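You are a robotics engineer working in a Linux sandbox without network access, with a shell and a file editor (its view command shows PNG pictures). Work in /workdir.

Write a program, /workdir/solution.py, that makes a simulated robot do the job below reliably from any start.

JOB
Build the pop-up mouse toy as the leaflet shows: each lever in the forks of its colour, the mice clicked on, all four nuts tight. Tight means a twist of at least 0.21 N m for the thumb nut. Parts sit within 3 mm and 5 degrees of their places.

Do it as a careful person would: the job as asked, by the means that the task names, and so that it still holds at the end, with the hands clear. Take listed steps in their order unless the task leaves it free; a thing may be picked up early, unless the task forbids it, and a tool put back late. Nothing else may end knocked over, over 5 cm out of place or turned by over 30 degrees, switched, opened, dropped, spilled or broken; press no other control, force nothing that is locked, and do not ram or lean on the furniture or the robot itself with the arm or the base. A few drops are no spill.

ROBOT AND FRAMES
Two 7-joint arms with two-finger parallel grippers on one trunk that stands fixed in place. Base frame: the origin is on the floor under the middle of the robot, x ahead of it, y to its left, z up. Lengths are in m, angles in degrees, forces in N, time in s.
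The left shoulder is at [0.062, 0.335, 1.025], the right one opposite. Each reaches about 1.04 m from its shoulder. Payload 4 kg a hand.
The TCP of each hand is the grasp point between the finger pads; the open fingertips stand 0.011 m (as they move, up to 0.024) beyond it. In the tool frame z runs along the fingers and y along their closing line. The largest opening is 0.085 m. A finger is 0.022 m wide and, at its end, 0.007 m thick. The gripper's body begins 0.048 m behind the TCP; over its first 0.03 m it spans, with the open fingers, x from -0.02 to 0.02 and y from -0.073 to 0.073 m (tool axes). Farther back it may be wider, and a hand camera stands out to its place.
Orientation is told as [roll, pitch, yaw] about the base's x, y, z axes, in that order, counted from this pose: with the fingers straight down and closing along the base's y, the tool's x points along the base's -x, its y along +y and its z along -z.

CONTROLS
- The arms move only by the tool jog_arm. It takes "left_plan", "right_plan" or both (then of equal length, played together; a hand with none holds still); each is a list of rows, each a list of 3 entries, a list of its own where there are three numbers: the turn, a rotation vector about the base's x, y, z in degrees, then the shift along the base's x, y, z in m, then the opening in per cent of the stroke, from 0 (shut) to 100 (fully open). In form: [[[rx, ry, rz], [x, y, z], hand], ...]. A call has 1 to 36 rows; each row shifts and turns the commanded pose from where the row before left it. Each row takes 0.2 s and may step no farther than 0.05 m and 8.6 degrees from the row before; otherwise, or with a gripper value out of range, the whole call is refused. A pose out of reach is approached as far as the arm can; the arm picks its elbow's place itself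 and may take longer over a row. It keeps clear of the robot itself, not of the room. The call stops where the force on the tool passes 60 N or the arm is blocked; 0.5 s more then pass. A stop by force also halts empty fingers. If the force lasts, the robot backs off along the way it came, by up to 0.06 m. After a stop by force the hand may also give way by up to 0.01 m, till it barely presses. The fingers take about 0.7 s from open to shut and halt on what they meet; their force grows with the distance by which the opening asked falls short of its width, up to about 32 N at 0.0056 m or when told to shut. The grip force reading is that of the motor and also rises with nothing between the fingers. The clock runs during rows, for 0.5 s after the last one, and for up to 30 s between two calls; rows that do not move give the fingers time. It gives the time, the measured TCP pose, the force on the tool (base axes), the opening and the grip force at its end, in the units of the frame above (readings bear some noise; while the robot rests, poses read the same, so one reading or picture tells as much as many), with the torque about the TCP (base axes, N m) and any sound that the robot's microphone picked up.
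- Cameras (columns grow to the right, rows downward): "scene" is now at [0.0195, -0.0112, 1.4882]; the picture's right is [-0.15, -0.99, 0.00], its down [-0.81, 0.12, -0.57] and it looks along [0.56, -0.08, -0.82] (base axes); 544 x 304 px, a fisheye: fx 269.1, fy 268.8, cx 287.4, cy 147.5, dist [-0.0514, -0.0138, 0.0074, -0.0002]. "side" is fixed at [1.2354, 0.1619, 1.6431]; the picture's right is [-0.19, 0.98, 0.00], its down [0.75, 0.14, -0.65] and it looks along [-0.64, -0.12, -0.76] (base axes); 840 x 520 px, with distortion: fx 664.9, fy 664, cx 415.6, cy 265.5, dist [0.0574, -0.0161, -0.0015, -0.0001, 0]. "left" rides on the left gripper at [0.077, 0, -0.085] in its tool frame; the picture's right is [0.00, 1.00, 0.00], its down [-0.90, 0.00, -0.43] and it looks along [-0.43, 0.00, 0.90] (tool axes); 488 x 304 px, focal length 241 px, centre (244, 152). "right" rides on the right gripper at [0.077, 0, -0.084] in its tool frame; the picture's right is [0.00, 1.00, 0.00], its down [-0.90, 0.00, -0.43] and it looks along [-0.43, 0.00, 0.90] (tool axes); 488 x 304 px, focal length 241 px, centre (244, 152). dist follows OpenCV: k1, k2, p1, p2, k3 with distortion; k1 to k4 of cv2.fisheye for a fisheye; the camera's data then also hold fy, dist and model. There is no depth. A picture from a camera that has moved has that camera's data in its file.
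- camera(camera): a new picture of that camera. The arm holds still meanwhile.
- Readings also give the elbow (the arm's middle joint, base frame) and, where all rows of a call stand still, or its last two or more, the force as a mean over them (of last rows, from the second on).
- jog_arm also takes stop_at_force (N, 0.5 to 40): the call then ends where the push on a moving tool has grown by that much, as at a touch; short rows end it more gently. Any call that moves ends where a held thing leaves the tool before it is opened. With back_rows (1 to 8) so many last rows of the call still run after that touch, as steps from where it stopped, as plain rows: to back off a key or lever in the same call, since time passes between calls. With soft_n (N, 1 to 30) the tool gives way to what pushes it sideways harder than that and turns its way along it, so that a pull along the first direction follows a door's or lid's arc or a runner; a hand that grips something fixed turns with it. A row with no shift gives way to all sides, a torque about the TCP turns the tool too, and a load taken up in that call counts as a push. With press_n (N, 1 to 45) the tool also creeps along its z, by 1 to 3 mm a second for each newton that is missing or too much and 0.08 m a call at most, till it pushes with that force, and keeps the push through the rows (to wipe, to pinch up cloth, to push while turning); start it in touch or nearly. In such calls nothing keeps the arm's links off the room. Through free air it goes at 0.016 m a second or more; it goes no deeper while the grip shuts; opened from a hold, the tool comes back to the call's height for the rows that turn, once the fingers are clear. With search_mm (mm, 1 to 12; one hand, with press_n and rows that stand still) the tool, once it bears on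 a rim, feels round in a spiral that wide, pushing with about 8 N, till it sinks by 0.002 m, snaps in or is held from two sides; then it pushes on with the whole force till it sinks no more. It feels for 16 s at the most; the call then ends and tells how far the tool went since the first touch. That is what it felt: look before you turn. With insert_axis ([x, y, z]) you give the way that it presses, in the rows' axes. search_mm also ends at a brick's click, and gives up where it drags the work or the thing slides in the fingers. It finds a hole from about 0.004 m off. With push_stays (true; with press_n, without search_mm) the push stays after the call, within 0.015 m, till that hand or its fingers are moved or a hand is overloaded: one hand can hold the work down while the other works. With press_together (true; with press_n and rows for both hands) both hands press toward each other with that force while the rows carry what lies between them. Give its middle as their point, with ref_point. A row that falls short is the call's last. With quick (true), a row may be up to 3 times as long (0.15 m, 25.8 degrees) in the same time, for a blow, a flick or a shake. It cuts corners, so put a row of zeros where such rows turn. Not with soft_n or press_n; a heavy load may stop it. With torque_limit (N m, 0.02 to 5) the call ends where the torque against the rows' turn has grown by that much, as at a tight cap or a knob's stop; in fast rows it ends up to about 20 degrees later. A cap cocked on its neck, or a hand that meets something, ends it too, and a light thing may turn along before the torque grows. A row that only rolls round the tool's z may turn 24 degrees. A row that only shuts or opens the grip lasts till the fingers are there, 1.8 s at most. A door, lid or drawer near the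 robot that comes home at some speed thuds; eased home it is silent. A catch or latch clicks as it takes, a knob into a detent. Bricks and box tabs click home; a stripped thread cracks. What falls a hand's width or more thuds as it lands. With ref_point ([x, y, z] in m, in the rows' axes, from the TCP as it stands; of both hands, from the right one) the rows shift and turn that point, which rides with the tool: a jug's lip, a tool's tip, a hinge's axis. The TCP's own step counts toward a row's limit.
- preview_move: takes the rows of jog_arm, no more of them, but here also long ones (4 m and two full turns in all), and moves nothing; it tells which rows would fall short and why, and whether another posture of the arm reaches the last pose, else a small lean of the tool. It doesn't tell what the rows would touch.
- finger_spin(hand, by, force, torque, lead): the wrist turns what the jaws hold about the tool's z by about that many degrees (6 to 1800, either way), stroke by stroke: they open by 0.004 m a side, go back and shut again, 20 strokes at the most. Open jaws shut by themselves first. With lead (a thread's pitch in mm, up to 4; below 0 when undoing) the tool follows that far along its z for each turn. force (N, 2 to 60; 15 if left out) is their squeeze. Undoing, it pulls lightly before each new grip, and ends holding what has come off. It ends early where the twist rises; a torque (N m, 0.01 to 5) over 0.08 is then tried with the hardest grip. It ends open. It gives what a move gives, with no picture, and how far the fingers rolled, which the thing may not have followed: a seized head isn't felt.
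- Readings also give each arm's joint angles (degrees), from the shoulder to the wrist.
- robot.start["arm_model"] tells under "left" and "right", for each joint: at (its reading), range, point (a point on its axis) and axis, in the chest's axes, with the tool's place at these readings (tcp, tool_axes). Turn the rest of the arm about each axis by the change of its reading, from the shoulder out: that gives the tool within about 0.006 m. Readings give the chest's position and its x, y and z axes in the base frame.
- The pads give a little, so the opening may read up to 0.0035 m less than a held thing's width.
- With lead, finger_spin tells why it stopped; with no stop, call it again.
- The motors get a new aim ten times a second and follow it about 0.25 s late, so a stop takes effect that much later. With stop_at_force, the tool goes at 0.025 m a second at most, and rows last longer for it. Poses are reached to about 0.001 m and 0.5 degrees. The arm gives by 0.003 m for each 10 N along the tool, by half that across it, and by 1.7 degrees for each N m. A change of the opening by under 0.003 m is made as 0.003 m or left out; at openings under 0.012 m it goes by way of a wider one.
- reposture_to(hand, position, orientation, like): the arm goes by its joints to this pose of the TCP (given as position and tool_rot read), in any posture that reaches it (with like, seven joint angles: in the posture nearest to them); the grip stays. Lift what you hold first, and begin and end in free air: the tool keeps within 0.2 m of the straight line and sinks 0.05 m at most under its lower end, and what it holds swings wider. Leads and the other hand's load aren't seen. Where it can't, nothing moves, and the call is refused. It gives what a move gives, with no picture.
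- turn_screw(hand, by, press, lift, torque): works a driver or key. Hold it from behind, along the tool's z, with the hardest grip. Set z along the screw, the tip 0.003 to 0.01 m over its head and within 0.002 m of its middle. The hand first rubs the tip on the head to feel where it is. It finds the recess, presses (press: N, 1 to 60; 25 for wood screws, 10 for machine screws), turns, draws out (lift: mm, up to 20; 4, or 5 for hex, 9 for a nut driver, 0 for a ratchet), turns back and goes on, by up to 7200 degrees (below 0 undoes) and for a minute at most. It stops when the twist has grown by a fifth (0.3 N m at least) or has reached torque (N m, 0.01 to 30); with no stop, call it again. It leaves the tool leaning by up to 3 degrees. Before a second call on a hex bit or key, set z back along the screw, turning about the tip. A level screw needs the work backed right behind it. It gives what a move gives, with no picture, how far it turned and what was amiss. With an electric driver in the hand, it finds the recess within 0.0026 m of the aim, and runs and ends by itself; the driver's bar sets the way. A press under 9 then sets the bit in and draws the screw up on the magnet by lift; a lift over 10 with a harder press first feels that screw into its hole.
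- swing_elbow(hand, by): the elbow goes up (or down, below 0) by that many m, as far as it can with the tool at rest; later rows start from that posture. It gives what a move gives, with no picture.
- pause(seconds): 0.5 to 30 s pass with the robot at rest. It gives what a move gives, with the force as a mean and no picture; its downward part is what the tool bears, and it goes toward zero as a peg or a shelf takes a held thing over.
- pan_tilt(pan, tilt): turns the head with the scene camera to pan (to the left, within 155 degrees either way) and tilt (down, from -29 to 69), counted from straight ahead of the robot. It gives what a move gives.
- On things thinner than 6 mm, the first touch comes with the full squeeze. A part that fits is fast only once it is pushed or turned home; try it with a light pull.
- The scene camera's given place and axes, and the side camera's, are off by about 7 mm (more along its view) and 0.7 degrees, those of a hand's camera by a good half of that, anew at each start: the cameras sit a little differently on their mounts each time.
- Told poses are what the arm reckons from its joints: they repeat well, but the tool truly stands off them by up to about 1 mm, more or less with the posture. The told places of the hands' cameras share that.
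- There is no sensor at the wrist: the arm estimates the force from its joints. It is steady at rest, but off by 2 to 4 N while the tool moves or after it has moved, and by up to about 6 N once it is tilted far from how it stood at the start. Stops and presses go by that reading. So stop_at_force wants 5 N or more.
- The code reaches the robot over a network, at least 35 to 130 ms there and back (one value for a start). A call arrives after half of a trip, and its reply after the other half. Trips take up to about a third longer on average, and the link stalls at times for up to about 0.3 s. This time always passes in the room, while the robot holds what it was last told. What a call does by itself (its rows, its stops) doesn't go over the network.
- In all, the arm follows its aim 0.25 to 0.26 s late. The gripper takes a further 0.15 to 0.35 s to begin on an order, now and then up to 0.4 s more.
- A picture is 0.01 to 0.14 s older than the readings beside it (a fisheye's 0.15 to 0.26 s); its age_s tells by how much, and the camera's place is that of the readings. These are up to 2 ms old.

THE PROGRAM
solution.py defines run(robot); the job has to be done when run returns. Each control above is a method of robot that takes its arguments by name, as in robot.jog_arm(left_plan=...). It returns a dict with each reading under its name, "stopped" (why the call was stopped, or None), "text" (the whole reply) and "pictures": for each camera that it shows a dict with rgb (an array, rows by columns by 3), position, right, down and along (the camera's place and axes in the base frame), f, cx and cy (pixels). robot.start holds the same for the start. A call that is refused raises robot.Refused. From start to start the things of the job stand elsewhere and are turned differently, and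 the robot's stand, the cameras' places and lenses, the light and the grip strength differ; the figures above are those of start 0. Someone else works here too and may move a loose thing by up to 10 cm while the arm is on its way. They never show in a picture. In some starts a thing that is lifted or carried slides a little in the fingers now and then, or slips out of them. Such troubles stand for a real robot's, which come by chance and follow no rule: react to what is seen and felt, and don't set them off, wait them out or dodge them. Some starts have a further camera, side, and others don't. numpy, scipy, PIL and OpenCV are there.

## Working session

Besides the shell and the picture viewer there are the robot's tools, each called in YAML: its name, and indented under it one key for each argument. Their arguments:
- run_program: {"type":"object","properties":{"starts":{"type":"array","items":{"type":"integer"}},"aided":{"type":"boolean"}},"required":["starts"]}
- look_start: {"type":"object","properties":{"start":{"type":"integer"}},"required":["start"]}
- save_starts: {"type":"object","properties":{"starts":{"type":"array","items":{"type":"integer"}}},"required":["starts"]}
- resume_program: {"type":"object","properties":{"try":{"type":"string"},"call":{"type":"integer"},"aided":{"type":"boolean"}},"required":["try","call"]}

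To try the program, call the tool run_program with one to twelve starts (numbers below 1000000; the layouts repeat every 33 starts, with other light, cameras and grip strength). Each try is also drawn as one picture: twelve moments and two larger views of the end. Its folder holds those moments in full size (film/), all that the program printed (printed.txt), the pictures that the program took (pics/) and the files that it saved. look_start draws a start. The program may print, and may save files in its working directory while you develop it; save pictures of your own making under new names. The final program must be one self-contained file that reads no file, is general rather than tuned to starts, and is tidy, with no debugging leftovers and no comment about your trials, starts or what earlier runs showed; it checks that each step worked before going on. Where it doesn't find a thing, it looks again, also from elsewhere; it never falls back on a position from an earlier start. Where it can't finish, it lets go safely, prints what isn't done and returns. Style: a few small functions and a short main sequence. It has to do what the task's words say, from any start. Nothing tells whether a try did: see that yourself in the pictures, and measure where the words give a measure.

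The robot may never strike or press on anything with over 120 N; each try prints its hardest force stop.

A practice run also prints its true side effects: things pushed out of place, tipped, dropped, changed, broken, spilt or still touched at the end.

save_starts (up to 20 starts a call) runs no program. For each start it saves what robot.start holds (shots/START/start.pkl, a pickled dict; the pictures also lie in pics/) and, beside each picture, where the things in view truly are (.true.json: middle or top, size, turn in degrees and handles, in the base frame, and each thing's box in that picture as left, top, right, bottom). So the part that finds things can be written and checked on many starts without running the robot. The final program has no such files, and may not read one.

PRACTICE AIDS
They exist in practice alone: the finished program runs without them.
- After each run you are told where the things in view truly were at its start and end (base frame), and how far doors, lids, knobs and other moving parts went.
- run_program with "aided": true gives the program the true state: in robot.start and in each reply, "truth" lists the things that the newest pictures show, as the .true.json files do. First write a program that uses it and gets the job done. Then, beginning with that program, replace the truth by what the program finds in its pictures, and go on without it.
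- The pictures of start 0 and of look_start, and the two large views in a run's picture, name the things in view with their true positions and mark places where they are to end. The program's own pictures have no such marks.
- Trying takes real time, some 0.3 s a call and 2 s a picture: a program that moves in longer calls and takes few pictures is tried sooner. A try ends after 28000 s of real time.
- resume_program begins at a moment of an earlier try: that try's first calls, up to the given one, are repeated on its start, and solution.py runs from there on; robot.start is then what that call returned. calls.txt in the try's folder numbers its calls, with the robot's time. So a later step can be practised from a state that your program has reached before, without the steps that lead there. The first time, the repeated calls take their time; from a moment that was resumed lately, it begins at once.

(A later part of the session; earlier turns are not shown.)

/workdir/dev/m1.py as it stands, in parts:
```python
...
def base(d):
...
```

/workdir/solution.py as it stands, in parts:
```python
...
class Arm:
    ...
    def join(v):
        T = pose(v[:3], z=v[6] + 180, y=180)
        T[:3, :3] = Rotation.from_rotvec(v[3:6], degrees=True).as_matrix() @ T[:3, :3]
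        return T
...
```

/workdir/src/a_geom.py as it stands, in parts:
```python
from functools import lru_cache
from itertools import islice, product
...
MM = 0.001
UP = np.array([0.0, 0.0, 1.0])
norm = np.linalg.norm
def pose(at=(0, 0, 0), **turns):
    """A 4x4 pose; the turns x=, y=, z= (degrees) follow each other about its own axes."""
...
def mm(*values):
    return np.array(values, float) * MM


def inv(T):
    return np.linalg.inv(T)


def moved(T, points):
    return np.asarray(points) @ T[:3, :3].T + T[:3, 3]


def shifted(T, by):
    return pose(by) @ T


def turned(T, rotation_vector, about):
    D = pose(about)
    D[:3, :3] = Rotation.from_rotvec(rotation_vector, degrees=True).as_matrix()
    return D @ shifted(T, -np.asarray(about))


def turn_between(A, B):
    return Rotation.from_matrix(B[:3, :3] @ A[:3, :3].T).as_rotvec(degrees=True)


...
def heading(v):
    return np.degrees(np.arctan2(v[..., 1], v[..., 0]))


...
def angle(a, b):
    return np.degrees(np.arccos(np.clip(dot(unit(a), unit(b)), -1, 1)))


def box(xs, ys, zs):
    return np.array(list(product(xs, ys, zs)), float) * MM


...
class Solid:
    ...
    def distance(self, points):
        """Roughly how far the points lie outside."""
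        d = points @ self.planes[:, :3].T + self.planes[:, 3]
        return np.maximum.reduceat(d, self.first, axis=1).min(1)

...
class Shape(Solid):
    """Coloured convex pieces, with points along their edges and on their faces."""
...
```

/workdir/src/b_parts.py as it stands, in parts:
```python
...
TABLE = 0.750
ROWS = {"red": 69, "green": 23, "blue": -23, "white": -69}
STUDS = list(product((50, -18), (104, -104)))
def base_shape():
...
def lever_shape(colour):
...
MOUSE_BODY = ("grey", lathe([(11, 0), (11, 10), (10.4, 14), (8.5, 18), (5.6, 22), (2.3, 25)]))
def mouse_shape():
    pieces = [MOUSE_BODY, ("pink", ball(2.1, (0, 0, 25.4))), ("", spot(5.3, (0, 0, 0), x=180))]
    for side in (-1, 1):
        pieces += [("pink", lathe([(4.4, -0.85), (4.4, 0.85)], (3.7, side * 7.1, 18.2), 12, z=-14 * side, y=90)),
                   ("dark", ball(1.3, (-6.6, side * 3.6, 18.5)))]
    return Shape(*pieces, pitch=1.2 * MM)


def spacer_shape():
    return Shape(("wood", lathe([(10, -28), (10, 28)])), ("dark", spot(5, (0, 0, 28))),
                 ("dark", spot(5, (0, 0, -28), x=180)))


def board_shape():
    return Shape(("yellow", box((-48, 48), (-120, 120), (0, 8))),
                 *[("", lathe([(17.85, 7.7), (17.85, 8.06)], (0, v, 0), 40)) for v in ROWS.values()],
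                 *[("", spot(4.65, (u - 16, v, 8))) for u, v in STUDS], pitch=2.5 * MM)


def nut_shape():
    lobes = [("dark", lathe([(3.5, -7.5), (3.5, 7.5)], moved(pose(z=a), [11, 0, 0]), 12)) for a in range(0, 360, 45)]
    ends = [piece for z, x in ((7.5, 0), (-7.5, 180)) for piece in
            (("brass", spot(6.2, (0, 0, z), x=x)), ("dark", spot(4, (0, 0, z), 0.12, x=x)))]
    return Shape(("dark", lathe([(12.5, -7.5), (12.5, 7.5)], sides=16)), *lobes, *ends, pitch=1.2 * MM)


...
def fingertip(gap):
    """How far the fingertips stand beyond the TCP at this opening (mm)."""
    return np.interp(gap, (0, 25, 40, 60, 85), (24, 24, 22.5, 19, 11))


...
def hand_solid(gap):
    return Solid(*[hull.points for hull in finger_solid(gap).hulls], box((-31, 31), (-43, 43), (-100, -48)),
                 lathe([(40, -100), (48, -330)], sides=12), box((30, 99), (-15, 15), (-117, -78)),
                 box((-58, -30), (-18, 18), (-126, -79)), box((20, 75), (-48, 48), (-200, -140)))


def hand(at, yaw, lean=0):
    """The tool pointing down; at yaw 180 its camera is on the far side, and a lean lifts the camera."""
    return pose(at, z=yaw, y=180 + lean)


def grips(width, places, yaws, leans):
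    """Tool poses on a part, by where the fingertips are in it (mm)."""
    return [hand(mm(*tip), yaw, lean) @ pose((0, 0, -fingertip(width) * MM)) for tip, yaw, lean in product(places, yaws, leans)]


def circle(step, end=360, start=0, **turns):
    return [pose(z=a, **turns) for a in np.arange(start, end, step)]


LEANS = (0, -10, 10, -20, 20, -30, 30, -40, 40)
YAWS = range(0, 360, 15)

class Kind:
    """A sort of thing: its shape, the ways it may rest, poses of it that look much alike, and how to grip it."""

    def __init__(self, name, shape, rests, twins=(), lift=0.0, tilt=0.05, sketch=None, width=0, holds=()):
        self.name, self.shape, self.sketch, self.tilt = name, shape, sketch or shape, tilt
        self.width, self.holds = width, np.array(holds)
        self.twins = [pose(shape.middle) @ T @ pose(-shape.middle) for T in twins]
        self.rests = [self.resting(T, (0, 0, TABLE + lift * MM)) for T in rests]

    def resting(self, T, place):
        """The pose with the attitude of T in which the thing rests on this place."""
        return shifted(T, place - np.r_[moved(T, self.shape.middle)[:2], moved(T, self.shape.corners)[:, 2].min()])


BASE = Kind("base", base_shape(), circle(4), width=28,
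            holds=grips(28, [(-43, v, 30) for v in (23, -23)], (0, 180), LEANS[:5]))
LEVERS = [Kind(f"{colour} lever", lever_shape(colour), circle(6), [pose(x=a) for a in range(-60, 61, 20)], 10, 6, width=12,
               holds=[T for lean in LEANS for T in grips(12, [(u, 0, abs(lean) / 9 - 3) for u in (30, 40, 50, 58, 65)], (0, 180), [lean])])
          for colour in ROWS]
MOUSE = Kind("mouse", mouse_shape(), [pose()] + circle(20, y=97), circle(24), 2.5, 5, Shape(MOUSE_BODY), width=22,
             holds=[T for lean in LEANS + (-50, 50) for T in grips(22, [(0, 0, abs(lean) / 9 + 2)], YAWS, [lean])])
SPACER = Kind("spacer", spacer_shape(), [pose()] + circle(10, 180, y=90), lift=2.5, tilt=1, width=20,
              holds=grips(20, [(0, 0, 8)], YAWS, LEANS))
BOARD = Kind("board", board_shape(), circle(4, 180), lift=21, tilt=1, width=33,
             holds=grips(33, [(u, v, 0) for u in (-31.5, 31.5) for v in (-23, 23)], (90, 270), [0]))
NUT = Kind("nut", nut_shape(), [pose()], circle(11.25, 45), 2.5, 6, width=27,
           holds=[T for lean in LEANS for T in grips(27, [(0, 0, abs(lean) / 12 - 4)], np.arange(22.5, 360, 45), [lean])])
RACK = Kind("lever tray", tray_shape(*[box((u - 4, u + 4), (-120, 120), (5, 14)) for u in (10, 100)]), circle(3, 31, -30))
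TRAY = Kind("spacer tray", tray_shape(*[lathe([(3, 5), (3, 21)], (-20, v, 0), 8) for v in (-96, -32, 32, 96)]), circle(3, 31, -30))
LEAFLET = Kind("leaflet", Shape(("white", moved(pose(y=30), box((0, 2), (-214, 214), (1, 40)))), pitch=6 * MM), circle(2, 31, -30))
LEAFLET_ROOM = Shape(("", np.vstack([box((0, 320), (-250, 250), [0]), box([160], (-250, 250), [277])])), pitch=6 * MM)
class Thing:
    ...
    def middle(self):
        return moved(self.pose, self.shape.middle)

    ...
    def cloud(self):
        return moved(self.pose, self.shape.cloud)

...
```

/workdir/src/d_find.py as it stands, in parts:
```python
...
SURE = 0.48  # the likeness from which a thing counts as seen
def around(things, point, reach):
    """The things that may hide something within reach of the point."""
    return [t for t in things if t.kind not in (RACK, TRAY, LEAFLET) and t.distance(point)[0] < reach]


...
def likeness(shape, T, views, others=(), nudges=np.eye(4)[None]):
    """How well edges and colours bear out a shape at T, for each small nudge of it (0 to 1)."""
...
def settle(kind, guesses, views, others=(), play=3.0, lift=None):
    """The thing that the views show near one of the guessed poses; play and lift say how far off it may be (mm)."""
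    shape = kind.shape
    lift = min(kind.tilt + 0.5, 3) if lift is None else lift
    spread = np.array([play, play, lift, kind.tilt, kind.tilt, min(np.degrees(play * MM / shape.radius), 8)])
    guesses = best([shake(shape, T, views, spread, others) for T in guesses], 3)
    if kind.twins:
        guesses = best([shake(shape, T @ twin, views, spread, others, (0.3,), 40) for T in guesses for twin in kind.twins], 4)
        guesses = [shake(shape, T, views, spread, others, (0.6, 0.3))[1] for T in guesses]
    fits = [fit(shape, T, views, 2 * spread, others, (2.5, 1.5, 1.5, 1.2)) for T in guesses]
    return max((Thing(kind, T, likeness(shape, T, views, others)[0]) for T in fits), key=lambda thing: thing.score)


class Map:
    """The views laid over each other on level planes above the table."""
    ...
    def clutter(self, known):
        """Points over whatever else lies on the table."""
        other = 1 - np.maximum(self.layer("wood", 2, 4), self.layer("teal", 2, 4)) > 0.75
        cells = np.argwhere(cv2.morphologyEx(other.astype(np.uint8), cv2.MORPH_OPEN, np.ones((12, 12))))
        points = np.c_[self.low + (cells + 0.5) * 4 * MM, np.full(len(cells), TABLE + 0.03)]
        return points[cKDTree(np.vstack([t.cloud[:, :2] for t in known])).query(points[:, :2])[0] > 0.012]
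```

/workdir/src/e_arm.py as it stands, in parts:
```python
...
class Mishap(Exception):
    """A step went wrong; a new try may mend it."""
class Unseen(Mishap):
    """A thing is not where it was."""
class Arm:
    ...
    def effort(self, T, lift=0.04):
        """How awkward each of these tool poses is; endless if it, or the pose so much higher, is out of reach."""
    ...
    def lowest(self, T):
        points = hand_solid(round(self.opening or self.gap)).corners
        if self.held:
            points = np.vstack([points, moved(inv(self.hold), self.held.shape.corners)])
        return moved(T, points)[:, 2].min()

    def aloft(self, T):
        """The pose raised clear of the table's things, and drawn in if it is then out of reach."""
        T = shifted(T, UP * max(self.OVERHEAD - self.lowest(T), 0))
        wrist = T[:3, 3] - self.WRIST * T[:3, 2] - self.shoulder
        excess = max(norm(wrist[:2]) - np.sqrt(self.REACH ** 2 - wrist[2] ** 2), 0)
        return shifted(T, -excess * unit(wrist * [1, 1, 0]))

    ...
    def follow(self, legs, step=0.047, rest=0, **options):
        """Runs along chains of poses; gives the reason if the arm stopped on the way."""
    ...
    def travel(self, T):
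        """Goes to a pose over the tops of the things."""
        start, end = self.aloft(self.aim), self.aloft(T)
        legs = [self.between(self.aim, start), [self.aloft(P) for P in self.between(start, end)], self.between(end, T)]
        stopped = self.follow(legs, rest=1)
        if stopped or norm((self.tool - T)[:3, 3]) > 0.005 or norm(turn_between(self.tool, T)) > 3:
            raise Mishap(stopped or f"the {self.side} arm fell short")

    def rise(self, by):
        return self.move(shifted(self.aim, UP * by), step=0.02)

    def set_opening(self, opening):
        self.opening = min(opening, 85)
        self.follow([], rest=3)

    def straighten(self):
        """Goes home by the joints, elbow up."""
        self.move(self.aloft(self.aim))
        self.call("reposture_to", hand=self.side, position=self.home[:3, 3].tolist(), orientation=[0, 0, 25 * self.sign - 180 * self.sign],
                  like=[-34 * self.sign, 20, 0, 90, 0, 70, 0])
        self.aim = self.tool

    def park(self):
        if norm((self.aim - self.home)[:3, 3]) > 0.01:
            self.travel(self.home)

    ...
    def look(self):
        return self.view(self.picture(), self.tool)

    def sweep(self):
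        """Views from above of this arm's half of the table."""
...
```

```bash
cd /workdir
python - <<'EOF'
p='/workdir/src/b_parts.py'; s=open(p).read()
a=s.index('def grips('); b=s.index('def circle(')
s=s[:a]+'''def grips(width, places, depth, yaws, leans=(0,), rise=0.0):
    """Tool poses whose fingertips go depth past a place in the part (mm); the place rises with the lean."""
    tcp = pose(mm(0, 0, depth - fingertip(width)))
    return width, np.array([hand(mm(u, v, z + rise * abs(lean)), yaw, lean) @ tcp for (u, v, z), yaw, lean in product(places, yaws, leans)])


'''+s[b:]
a=s.index('LEANS = ('); b=s.index('RACK = Kind')
s=s[:a]+'''class Kind:
    """A sort of thing: its shape, the ways it may rest, poses of it that look much alike, and how to grip it."""

    def __init__(self, name, shape, rests, twins=(), lift=0.0, tilt=0.2, sketch=None, grip=(0, ())):
        self.name, self.shape, self.sketch, self.tilt = name, shape, sketch or shape, tilt
        self.width, self.holds = grip
        self.twins = [pose(shape.middle) @ T @ pose(-shape.middle) for T in twins]
        self.rests = [self.resting(T, (0, 0, TABLE + lift * MM)) for T in rests]

    def resting(self, T, place):
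        """The pose with the attitude of T in which the thing rests on this place."""
        return shifted(T, place - np.r_[moved(T, self.shape.middle)[:2], moved(T, self.shape.corners)[:, 2].min()])


BASE = Kind("base", base_shape(), circle(4), grip=grips(28, [(-43, 23, 36), (-43, -23, 36)], 6, (0, 180), range(-20, 21, 10)))
LEVERS = [Kind(f"{colour} lever", lever_shape(colour), circle(6), [pose(x=a) for a in range(-60, 61, 20)], lift=10, tilt=6,
               grip=grips(12, [(u, 0, 0) for u in (30, 40, 50, 58, 65)], 3, (0, 180), range(-40, 41, 10), 0.11))
          for colour in ROWS]
MOUSE = Kind("mouse", mouse_shape(), [pose()] + circle(20, y=97), circle(24), lift=2.5, tilt=5, sketch=Shape(MOUSE_BODY),
             grip=grips(22, [(0, 0, 6.5)], 4, range(0, 360, 15), range(-50, 51, 10), 0.09))
SPACER = Kind("spacer", spacer_shape(), [pose()] + circle(10, 180, y=90), lift=2.5, tilt=1,
              grip=grips(20, [(0, 0, 9)], 3, range(0, 360, 30), range(-50, 51, 10)))
BOARD = Kind("board", board_shape(), circle(4, 180), lift=21, tilt=0.5,
             grip=grips(33, [(u, v, 4) for u in (-31.5, 31.5) for v in (-23, 23)], 3, (90, 270)))
NUT = Kind("nut", nut_shape(), [pose()], circle(11.25, 45), lift=2.5, tilt=6,
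           grip=grips(27, [(0, 0, 0)], 4, np.arange(22.5, 360, 45), range(-40, 41, 10), 0.05))
'''+s[b:]
s=s.replace("box((0, 2), (-214, 214), (1, 40))","box((0, 1), (-214, 214), (1, 9))")
s+='''

class Seat:
    """Where a part belongs on the base. Entry is the height over it at which they meet (mm); lean limits the hand."""

    def __init__(self, name, kind, place, entry, lean, turns=360):
        self.name, self.kind, self.pose, self.entry, self.lean = name, kind, pose(mm(*place)), entry * MM, lean
        self.turns = circle(turns)


CORNERS = dict(zip(("rear left", "rear right", "front left", "front right"), STUDS))
STEPS = [[Seat(kind.name, kind, (-43, v, 33), 14, 31) for kind, v in zip(LEVERS, ROWS.values())],
         [Seat(f"mouse on the {colour} lever", MOUSE, (22, v, 50), 10, 21) for colour, v in ROWS.items()],
         [Seat(f"{corner} spacer", SPACER, (u, v, 40), 78, 21, 15) for corner, (u, v) in CORNERS.items()],
         [Seat("cheese board", BOARD, (16, 0, 76), 14, 3, 180)],
         [Seat(f"{corner} nut", NUT, (u, v, 83.5), 14, 3, 15) for corner, (u, v) in CORNERS.items()]]
'''
open(p,'w').write(s)

p='/workdir/src/d_find.py'; s=open(p).read()
s=s.replace('''    fits = [fit(shape, T, views, 2 * spread, others, (2.5, 1.5, 1.5, 1.2)) for T in guesses]
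''','''    fits = [fit(shape, T, views, 2 * spread, others, (*wide, 2.5, 1.5, 1.5, 1.2)) for T in guesses for wide in ((), (6, 4))]
''')
s=s.replace("lift = min(kind.tilt + 0.5, 3) if lift is None else lift","lift = min(kind.tilt + 0.7, 3) if lift is None else lift")
open(p,'w').write(s)

p='/workdir/src/e_arm.py'; s=open(p).read()
s=s.replace('''        """The pose raised clear of the table's things, and drawn in if it is then out of reach."""
        T = shifted(T, UP * max(self.OVERHEAD - self.lowest(T), 0))
''','''        """The pose raised clear of the table's things."""
        return self.raised(T, max(self.OVERHEAD - self.lowest(T), 0))

    def raised(self, T, by):
        """The pose so much higher, and drawn in if it is then out of reach."""
        T = shifted(T, UP * by)
''')
s=s.replace("        return self.move(shifted(self.aim, UP * by), step=0.02)","        return self.move(self.raised(self.aim, by), step=0.02, rest=1)")
open(p,'w').write(s)
EOF
cat > src/f_bench.py <<'EOF'


# ---------------------------------------------------------------- the bench: what is where, and how to get at it
class Bench:
    def __init__(self, robot):
        self.arms = [Arm(robot, "left"), Arm(robot, "right")]
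        self.base, self.trays, self.leaflet = None, [], []
        self.loose, self.seated = [], {}
        self.clutter = None
        self.slide = np.zeros(3)  # how far the base has yet to be drawn
        self.shunned = []  # tool poses at which something went wrong

    @property
    def things(self):
        return [*self.leaflet, *self.trays, *filter(None, [self.base]), *self.seated.values(), *self.loose]

    def use(self, arm):
        for other in self.arms:
            if other is not arm:
                other.park()

    def set_base(self, T):
        for thing in self.seated.values():
            thing.pose = T @ inv(self.base.pose) @ thing.pose
        self.base = Thing(BASE, T)

    def survey(self):
        """Looks over the whole table and finds all that is not yet built in."""
        views = []
        for arm in self.arms:
            self.use(arm)
            views += arm.sweep()
        top, before = Map(views, (0.34, -0.7), (1.02, 0.7)), self.things
        self.loose = []

        def find(kind, count, known):
            return top.find(kind, count, known, [t.pose for t in before if t.kind is kind and t not in self.seated.values()])

        self.leaflet = find(LEAFLET, 1, []) or self.leaflet
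        for leaflet in self.leaflet:
            leaflet.shape = LEAFLET_ROOM
        trays = find(RACK, 1, [])
        self.trays = trays + find(TRAY, 1, trays)
        bases = find(BASE, 1, self.leaflet)
        if not bases or len(self.trays) < 2:
            raise Unseen("the base or a tray is not to be seen")
        self.set_base(bases[0].pose)
        for kind in (BOARD, *LEVERS, NUT, SPACER, MOUSE):
            count = sum(seat.kind is kind and seat not in self.seated for step in STEPS for seat in step)
            self.loose += find(kind, count, self.things) if count else []
        self.clutter = cKDTree(top.clutter(self.things))

    def floor(self, points):
        """The height of the table or of a tray's floor under the points."""
        on_tray = [(np.abs(moved(inv(tray.pose), points)[..., :2]) < (0.145, 0.135)).all(-1) for tray in self.trays]
        return TABLE + 5 * MM * np.any(on_tray, 0)

    def obstacles(self, *without):
        return cKDTree(np.vstack([t.cloud for t in self.things if t not in without]))

    def clearance(self, T, opening, obstacles):
        """How far the hand at this pose stays from the table and the obstacles."""
        solid = hand_solid(round(opening))
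        corners = moved(T, solid.corners)
        points = moved(inv(T), obstacles.data[obstacles.query_ball_point(moved(T, (0, 0, -0.07)), 0.15)])
        close = points[(np.abs(points[:, 1]) < 0.085) & (points[:, 2] < 0.035)]
        return min((corners[:, 2] - self.floor(corners)).min() + 2 * MM, solid.distance(close).min(initial=0.02))

    def risk(self, T, kind, obstacles):
        """The cost of the hand's nearness to things at this pose."""
        room = self.clearance(T, kind.width + 6, obstacles)
        if room < 1.5 * MM:
            return np.inf
        shunned = sum(norm((T - S)[:3, 3]) < 0.015 and norm(turn_between(T, S)) < 25 for S in self.shunned)
        near_clutter = self.clutter.query(moved(T, hand_solid(kind.width + 6).corners))[0].min() < 0.008
        return max(6 - room / MM, 0) ** 2 / 8 + 2 * shunned + 2 * near_clutter

    def site(self):
        """Points over the ground that the toy needs, on its way and at its end."""
        ground = moved(self.base.pose, box(np.linspace(-105, 69, 19), np.linspace(-120, 120, 25), [0]))
        return cKDTree(np.vstack([ground + k * self.slide for k in (0, 0.5, 1)])[:, :2])

    def stops(self, part, attitudes):
        """Free poses, on the trays or between them, where a part can be set down for a while."""
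        corners = np.vstack([moved(tray.pose, tray.shape.corners) for tray in self.trays])[:, :2]
        low, high = corners.min(0) + 0.02, corners.max(0) - 0.02
        spots = box(np.arange(low[0] / MM, high[0] / MM, 10), np.arange(low[1] / MM, high[1] / MM, 10), [0])
        points = self.obstacles(part).data
        busy, site = cKDTree(points[points[:, 2] > TABLE + 8 * MM, :2]), self.site()

        def room(points):
            return np.minimum(busy.query(points[..., :2])[0], site.query(points[..., :2])[0] - 0.025)

        merit, poses = np.minimum(room(spots), 0.06) - 0.05 * (spots[:, 0] - low[0]), []
        for _ in range(16):
            spot = spots[merit.argmax()]
            merit[norm(spots - spot, axis=1) < 0.05] = -1
            for T in (part.kind.resting(turn @ A, spot + UP * self.floor(spot)) for A in attitudes for turn in circle(30)):
                if room(moved(T, part.shape.cloud[::20])).min() > 0.012:
                    poses.append(T)
        return poses

    def plan(self, part, goals=None, lean=60):
        """The first move of the cheapest chain that takes a part to one of the goals, or else to any free spot."""
        kind, obstacles = part.kind, self.obstacles(part)
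        starts = stances(part)
        upright = self.stops(part, [pose()]) if kind not in (BASE, BOARD) else []
        lying = self.stops(part, [aim for aim, _ in starts]) if angle(part.pose[:3, 2], UP) > 45 and kind not in LEVERS else []
        stops, ends = (upright + lying, goals) if goals else (lying, upright)
        nodes = np.array([aim for aim, _ in starts] + stops + ends)
        first, last = len(starts), len(starts) + len(stops)
        tools = nodes[:, None] @ kind.holds
        cost = np.array([arm.effort(tools) for arm in self.arms])
        cost[:, angle(tools[..., :3, 2], -UP) > np.where(np.arange(len(nodes)) < last, 56, lean)[:, None]] = np.inf
        cost[:, :first] += [norm((tools[:first] - arm.aim)[..., :3, :], axis=(-1, -2)) / 3 for arm in self.arms]
        checked = set()
        while True:
            chain = cheapest_chain(cost, first, last)
            if not chain:
                raise Mishap(f"no way to move the {kind.name}")
            fresh = {(node, hold) for _, start, end, hold in chain for node in (start, end)} - checked
            if not fresh:
                arm, start, end, hold = chain[0]
                return Move(self.arms[arm], tools[start, hold], starts[start][1], nodes[end], tools[end, hold], end >= last)
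            for node, hold in fresh:
                cost[:, node, hold] += self.risk(tools[node, hold], kind, obstacles)
            checked |= fresh


Move = namedtuple("Move", "arm pick held target put final")


def cheapest_chain(cost, first, last, toll=5.0):
    """Moves (arm, from, to, hold) from a node before first to one from last on; cost is by arm, node and hold."""
    togo = np.where(np.arange(cost.shape[1]) < last, np.inf, 0)
    for _ in range(4):
        put = cost + togo[:, None]
        pick = cost + put.min(1)[:, None]
        togo[first:last] = pick[:, first:last].min((0, 2)) + toll
    chain, node = [], pick[:, :first].min((0, 2)).argmin()
    while node < last and np.isfinite(pick[:, node].min()):
        arm, hold = np.unravel_index(pick[:, node].argmin(), pick[:, node].shape)
        chain.append((arm, node, put[arm, :, hold].argmin(), hold))
        node = chain[-1][2]
    return chain


def stances(part):
    """Pairs of poses: one to aim a grip at, and the one that the part has once the fingers have shut."""
    T, kind = part.pose, part.kind
    tilt = angle(T[:3, 2], UP)
    if kind in LEVERS:
        roll = np.degrees(np.arctan2(T[2, 1], T[2, 2]))
        return [(P, P) for P in (T @ pose(x=-np.clip(roll, -most, most)) for most in ((0, 10, 20, 30) if abs(roll) > 3 else (3,)))]
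    if kind is MOUSE and tilt > 30:
        waist = pose(moved(T, mm(0, 0, 10)), z=heading(T[:3, 2]))
        return [(waist @ pose(y=min(tilt, 80)) @ pose(mm(0, 0, -10)), waist @ pose(y=tilt) @ pose(mm(0, 0, -10)))]
    if kind is SPACER and tilt > 30:
        ends = [pose(T[:3, 3], z=heading(end), y=angle(end, UP)) for end in (T[:3, 2], -T[:3, 2])]
        return [(P @ pose(mm(0, 0, 9), y=-5) @ pose(mm(0, 0, -9)), P) for P in ends]
    return [(T, T)]
EOF
sed -i 's/^from functools import lru_cache/from collections import namedtuple\nfrom functools import lru_cache/' src/a_geom.py
cat > src/g_job.py <<'EOF'


# ---------------------------------------------------------------- looking closely
def levelled(T):
    return pose(T[:3, 3], z=heading(T[:3, 0]))


def see_base(bench, view):
    """Finds the base anew in a close view."""
    guess = levelled(bench.base.pose)
    guess[2, 3] = TABLE
    others = [t for t in around(bench.things, bench.base.middle, 0.05) if t.kind is not BASE]
    seen = settle(BASE, [guess], [view], others, play=2)
    if seen.score < SURE:
        raise Unseen("the base has moved")
    bench.set_base(seen.pose)


def see_part(bench, part, view):
    """Finds a loose part anew in a close view, flat on its floor if the view allows that."""
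    kind, floor = part.kind, bench.floor(part.middle)
    others = [t for t in around(bench.things, part.middle, part.shape.radius + 0.05) if t is not part]
    guesses = [part.pose] + [kind.resting(T, np.r_[part.middle[:2], floor]) for T in kind.rests if kind is MOUSE]
    seen = settle(kind, guesses, [view], others, lift=1)
    flat = levelled(seen.pose) if angle(seen.pose[:3, 2], UP) < 9 else seen.pose
    flat = kind.resting(flat, np.r_[seen.middle[:2], floor])
    if abs((flat - seen.pose)[2, 3]) < 4 * MM:
        sight = seen.middle - view.eye
        flat = shifted(flat, sight * [1, 1, 0] * (flat - seen.pose)[2, 3] / sight[2])
        flat = fit(kind.shape, flat, [view], (3, 3, 0.1, 0.3, 0.3, 5), others, (2, 1.5, 1.2))
        score = likeness(kind.shape, flat, [view], others)[0]
        if score > seen.score - 0.03:
            seen = Thing(kind, flat, score)
    if seen.score < SURE:
        raise Unseen(f"the {kind.name} is not where it was")
    part.pose = seen.pose


def see_held(arm, view):
    """Measures how the part sits in the fingers."""
    part, tool = arm.held, arm.tool
    roll = 4 if part.kind is MOUSE else 0.7
    about, axes = moved(tool, mm(0, 0, 18)), tool[:3, :3]
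    starts = [shifted(turned(part.pose, axes[:, 1] * pitch, about), -UP * sag * MM) for sag, pitch in product((0, 3, 6), (0, -6, 6))]
    fits = [fit(part.shape, T, [view], (1, 0.5, 1, 0.7, 1.5, roll), about=about, axes=axes) for T in starts]
    scores = [likeness(part.shape, T, [view])[0] - 0.02 * (k > 0) for k, T in enumerate(fits)]
    if max(scores) < SURE:
        raise Mishap(f"the {part.kind.name} sits askew in the fingers")
    part.pose = fits[np.argmax(scores)]
    arm.hold = inv(part.pose) @ tool


# ---------------------------------------------------------------- taking and setting down
def perch(bench, arm, T):
    """A pose over T from which the open hand can look without touching anything."""
    obstacles = bench.obstacles()
    for height in np.arange(0.05, 0.15, 0.01):
        P = arm.raised(T, height)
        if bench.clearance(P, 85, obstacles) > 0.012 - 1e-6 or height > 0.135:
            return P


def elbow_room(bench, part, T):
    """The opening with which the fingers pass a part and keep off its neighbours."""
    room = bench.clearance(T, part.kind.width + 6, bench.obstacles(part)) / MM
    return round(part.kind.width + 6 + 2 * np.clip(room - 3, 0, 3))


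def take(bench, part, goals=None, lean=60):
    """Looks at a part and grips it; gives the move that it was gripped for."""
    move = bench.plan(part, goals, lean)
    for _ in range(4):
        arm, aimed = move.arm, move.pick
        bench.use(arm)
        arm.opening = 85
        bench.shunned.append(aimed)
        arm.travel(perch(bench, arm, aimed))
        see_part(bench, part, arm.look())
        bench.shunned.pop()
        move = bench.plan(part, goals, lean)
        if move.arm is arm and norm((move.pick - aimed)[:3, 3]) < 0.025 and norm(turn_between(aimed, move.pick)) < 35:
            break
    else:
        raise Mishap(f"no steady view of the {part.kind.name}")
    grip(bench, arm, part, move.pick)
    arm.held, arm.hold = part, inv(move.held) @ move.pick
    return move


def grip(bench, arm, part, T):
    bench.shunned.append(T)
    arm.opening = elbow_room(bench, part, T)
    arm.move(arm.raised(T, max((arm.aim - T)[2, 3], 0.03)), rest=3)
    arm.move(shifted(T, UP * 0.025), step=0.02)
    if arm.move(T, step=0.004, stop_at_force=7):
        if (arm.tool - T)[2, 3] > 3 * MM:
            raise Mishap(f"the fingers met something beside the {part.kind.name}")
        arm.rise(1.5 * MM)
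    arm.set_opening(0)
    if not -5 < arm.gap - part.kind.width < 3.5:
        raise Mishap(f"the fingers missed the {part.kind.name}")
    bench.shunned.pop()


def carry(arm, T):
    arm.travel(T)
    if arm.gap < arm.held.kind.width - 6:
        raise Unseen(f"the {arm.held.kind.name} slipped out")


def let_go(bench, arm):
    part, arm.held = arm.held, None
    arm.set_opening(elbow_room(bench, part, arm.tool))
    arm.rise(0.035)


def set_down(bench, arm, target, T):
    """Sets the held part on a free spot, with the tool near T."""
    part = arm.held
    bottom = moved(T @ inv(arm.hold), part.shape.corners)[:, 2].min()
    T = shifted(T, UP * (bench.floor(target[:3, 3]) + 0.3 * MM - bottom))
    carry(arm, arm.raised(T, 0.03))
    if arm.move(T, step=0.003, stop_at_force=6):
        arm.rise(1 * MM)
    let_go(bench, arm)
    part.pose = target


def put_aside(bench, part):
    move = None
    while not (move and move.final):
        move = take(bench, part)
        set_down(bench, move.arm, move.target, move.put)


# ---------------------------------------------------------------- the steps of the leaflet
def seat_poses(bench, seat):
    return [bench.base.pose @ seat.pose @ turn for turn in seat.turns]


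def make_room(bench):
    """Clears the toy's ground, and draws the base near enough for the hands to stand upright over its studs."""
    def reached(shift):
        def easy(seat, arms):
            tools = np.array([shifted(T, shift + UP * seat.entry) for T in seat_poses(bench, seat)])[:, None] @ seat.kind.holds
            tools = tools[angle(tools[..., :3, 2], -UP) < 3]
            return min(arm.effort(tools, 0.035).min() for arm in arms) < 1.8
        return all(easy(seat, bench.arms) for seat in STEPS[4]) and easy(STEPS[3][0], bench.arms[1:])

    shifts = [mm(-x, 0, 0) for x in range(0, 180, 5)]
    bench.slide = next((shift for shift in shifts if reached(shift)), shifts[-1])
    if bench.slide.any():
        bench.slide += mm(-8, 0, 0)
    for part in sorted(bench.loose, key=lambda part: -part.middle[2]):
        margin = 0.004 if part.kind in (*LEVERS, BOARD) else 0.018
        behind = moved(inv(bench.base.pose), part.middle)[0] > 0.07 and bench.slide[0] < -0.02
        if bench.site().query(part.cloud[:, :2])[0].min() < margin and not behind and part.kind is not BOARD:
            put_aside(bench, part)
    if bench.slide.any():
        draw_base(bench)


def draw_base(bench):
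    move = bench.plan(bench.base, [shifted(bench.base.pose, bench.slide)])
    arm, hold = move.arm, inv(bench.base.pose) @ move.pick
    bench.use(arm)
    arm.opening = 85
    arm.travel(arm.aloft(move.pick))
    see_base(bench, arm.look())
    grip(bench, arm, bench.base, bench.base.pose @ hold)
    arm.move(shifted(arm.aim, bench.slide), step=0.008, rest=1)
    bench.set_base(levelled(arm.tool @ inv(hold)))
    arm.set_opening(BASE.width + 6)
    arm.move(arm.aloft(arm.aim), step=0.02)
    arm.set_opening(85)
    see_base(bench, arm.look())
    bench.slide = np.zeros(3)


def line_up(bench, arm, seat, target):
    """Brings the held part over its seat by sight; gives the tool's pose for the seated part."""
    local = inv(bench.base.pose) @ target
    carry(arm, arm.aloft(shifted(target @ arm.hold, UP * (seat.entry + 0.012))))
    for _ in range(3):
        view = arm.look()
        see_held(arm, view)
        see_base(bench, view)
        T = bench.base.pose @ local @ arm.hold
        hover = shifted(T, UP * (seat.entry + 0.012))
        if norm((hover - arm.tool)[:3, 3]) < 0.012:
            break
        arm.move(hover, step=0.02, rest=1)
    return T


def lower(arm, seat, T, force):
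    """Lowers the held part into its seat, feeling for it if it catches; gives how far it stays short."""
    arm.move(shifted(T, UP * (seat.entry + 0.004)), step=0.01, rest=1)
    arm.move(shifted(T, -UP * MM), step=0.002 if seat.entry < 0.03 else 0.004, stop_at_force=force)
    return (arm.tool - T)[2, 3]


def fit_lever(bench, arm, seat, T):
    lower(arm, seat, T, 6)


def fit_mouse(bench, arm, seat, T):
    lower(arm, seat, T, 8)
    arm.follow([], rest=20, press_n=40, insert_axis=[0, 0, -1])


def fit_spacer(bench, arm, seat, T):
    lower(arm, seat, T, 9)


def fit_board(bench, arm, seat, T):
    lower(arm, seat, T, 8)


def fit_nut(bench, arm, seat, T):
    lower(arm, seat, T, 6)
    raise SystemExit


def see_seated(bench, part, seat, view):
    see_base(bench, view)
    others = [t for t in around(bench.things, part.middle, part.shape.radius + 0.05) if t is not part]
    seen = settle(part.kind, [part.pose], [view], others, play=1.5, lift=1.5)
    part.pose = seen.pose
    return seen


def build(bench, seat, fitter):
    """Brings a part of the right kind to a seat and fits it there."""
    parts = [part for part in bench.loose if part.kind is seat.kind]
    if not parts:
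        raise Unseen(f"no {seat.kind.name} is to be seen")
    part = min(parts, key=lambda part: norm(part.middle - moved(bench.base.pose, seat.pose[:3, 3])))
    for _ in range(4):
        move = take(bench, part, seat_poses(bench, seat), seat.lean)
        if move.final:
            break
        set_down(bench, move.arm, move.target, move.put)
    else:
        raise Mishap(f"the {seat.kind.name} does not come right")
    arm = move.arm
    fitter(bench, arm, seat, line_up(bench, arm, seat, move.target))
    let_go(bench, arm)
    arm.opening = 85
    arm.move(perch(bench, arm, shifted(arm.aim, -UP * 0.035)), rest=3)
    see_seated(bench, part, seat, arm.look())
    bench.loose.remove(part)
    bench.seated[seat] = part


def run(robot):
    bench = Bench(robot)
    for arm in bench.arms:
        arm.straighten()
    bench.survey()
    make_room(bench)
    for step, fitter in zip(STEPS, (fit_lever, fit_mouse, fit_spacer, fit_board, fit_nut)):
        for seat in step:
            build(bench, seat, fitter)
EOF
cat > dev/q8.py <<'EOF'
# offline: plans for surveyed worlds
from lib import *
KINDS={k.name:k for k in [BASE,*LEVERS,MOUSE,SPACER,BOARD,NUT,RACK,TRAY,LEAFLET]}
class R: start=pickle.load(open('/workdir/shots/0/start.pkl','rb'))
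def world(s):
    b=Bench(R); th,cl=pickle.load(open(f'/workdir/dev/world{s}.pkl','rb')); th=[Thing(KINDS[n],T,sc) for n,T,sc in th]
    b.leaflet=[t for t in th if t.kind is LEAFLET]
    for l in b.leaflet: l.shape=LEAFLET_ROOM
    b.trays=[t for t in th if t.kind in(RACK,TRAY)]; b.base=[t for t in th if t.kind is BASE][0]; b.loose=[t for t in th if t.kind not in(RACK,TRAY,BASE,LEAFLET)]; b.clutter=cKDTree(cl)
    for a in b.arms: a.aim=a.home
    return b
def desc(T): return f"({T[0,3]:.2f},{T[1,3]:.2f} l{angle(T[:3,2],-UP):.0f})"
import lib
def fake_take(bench,part,goals=None,lean=60):
    t0=time.time(); m=bench.plan(part,goals,lean); ob=bench.obstacles(part)
    OUT.append(f"{part.kind.name[:3]}{m.arm.side[0].upper()}{desc(m.pick)}c{bench.clearance(m.pick,part.kind.width+6,ob)*1000:.0f}>{'' if m.final and goals else desc(m.put)}l{angle(m.put[:3,2],-UP):.0f}c{bench.clearance(m.put,part.kind.width+6,ob)*1000:.0f}"+(f"[{time.time()-t0:.0f}s]" if time.time()-t0>3 else ''))
    m.arm.held,m.arm.hold=part,inv(m.held)@m.pick; return m
def fake_down(bench,arm,target,T):
    p=arm.held; real=T@inv(arm.hold); p.pose=target if tilt(target)<30 else p.kind.resting(real,np.r_[moved(real,p.shape.middle)[:2],bench.floor(real[:3,3])]); arm.held=None
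def fake_draw(bench):
    bench.plan(bench.base,[shifted(bench.base.pose,bench.slide)]); bench.set_base(shifted(bench.base.pose,bench.slide)); OUT.append(f'DRAW{bench.slide[0]:.3f}->{bench.base.pose[0,3]:.3f}'); bench.slide=np.zeros(3)
lib.take,lib.set_down,lib.draw_base=fake_take,fake_down,fake_draw
if __name__=='__main__':
  for s in map(int,sys.argv[1:]):
    b=world(s); OUT=[]; t0=time.time()
    try:
        make_room(b)
        for step in STEPS:
            for seat in step:
                part=min([p for p in b.loose if p.kind is seat.kind],key=lambda part: norm(part.middle - moved(b.base.pose, seat.pose[:3, 3])))
                for _ in range(4):
                    m=fake_take(b,part,seat_poses(b,seat),seat.lean)
                    if m.final: break
                    fake_down(b,m.arm,m.target,m.put)
                part.pose=m.target if seat.kind is not BOARD else shifted(m.target,-UP*.008); m.arm.held=None; b.loose.remove(part); b.seated[seat]=part
    except Mishap as e: OUT.append('FAIL '+str(e))
    print(s,len(OUT),f'{time.time()-t0:.0f}s',' '.join(OUT) if os.environ.get('V') else OUT[-1],flush=True)
EOF
cd dev; export OMP_NUM_THREADS=1 OPENBLAS_NUM_THREADS=1; (V=1 timeout 500 python q8.py 100 > /tmp/o1 2>&1 & V=1 timeout 500 python q8.py 104 > /tmp/o2 2>&1; wait); cat /tmp/o1 /tmp/o2
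```

```text
100 7 1s mouR(0.58,0.20 l40)c5>(0.62,0.32 l40)l40c4 nutL(0.62,-0.03 l5)c6>(0.61,0.28 l0)l0c6 spaR(0.54,-0.04 l44)c4>(0.59,0.36 l40)l40c15 nutL(0.57,0.05 l5)c4>(0.65,0.30 l0)l0c6 DRAW-0.108->0.655 redL(0.81,0.33 l10)c4>l10c2 FAIL no way to move the green lever
104 6 1s nutR(0.52,-0.18 l1)c7>(0.51,-0.26 l0)l0c6 redL(0.70,0.23 l0)c4>l0c2 greL(0.58,0.45 l8)c7>l0c10 bluL(0.67,0.17 l0)c12>l0c8 whiL(0.71,0.30 l10)c4>l10c2 FAIL no way to move the mouse
```

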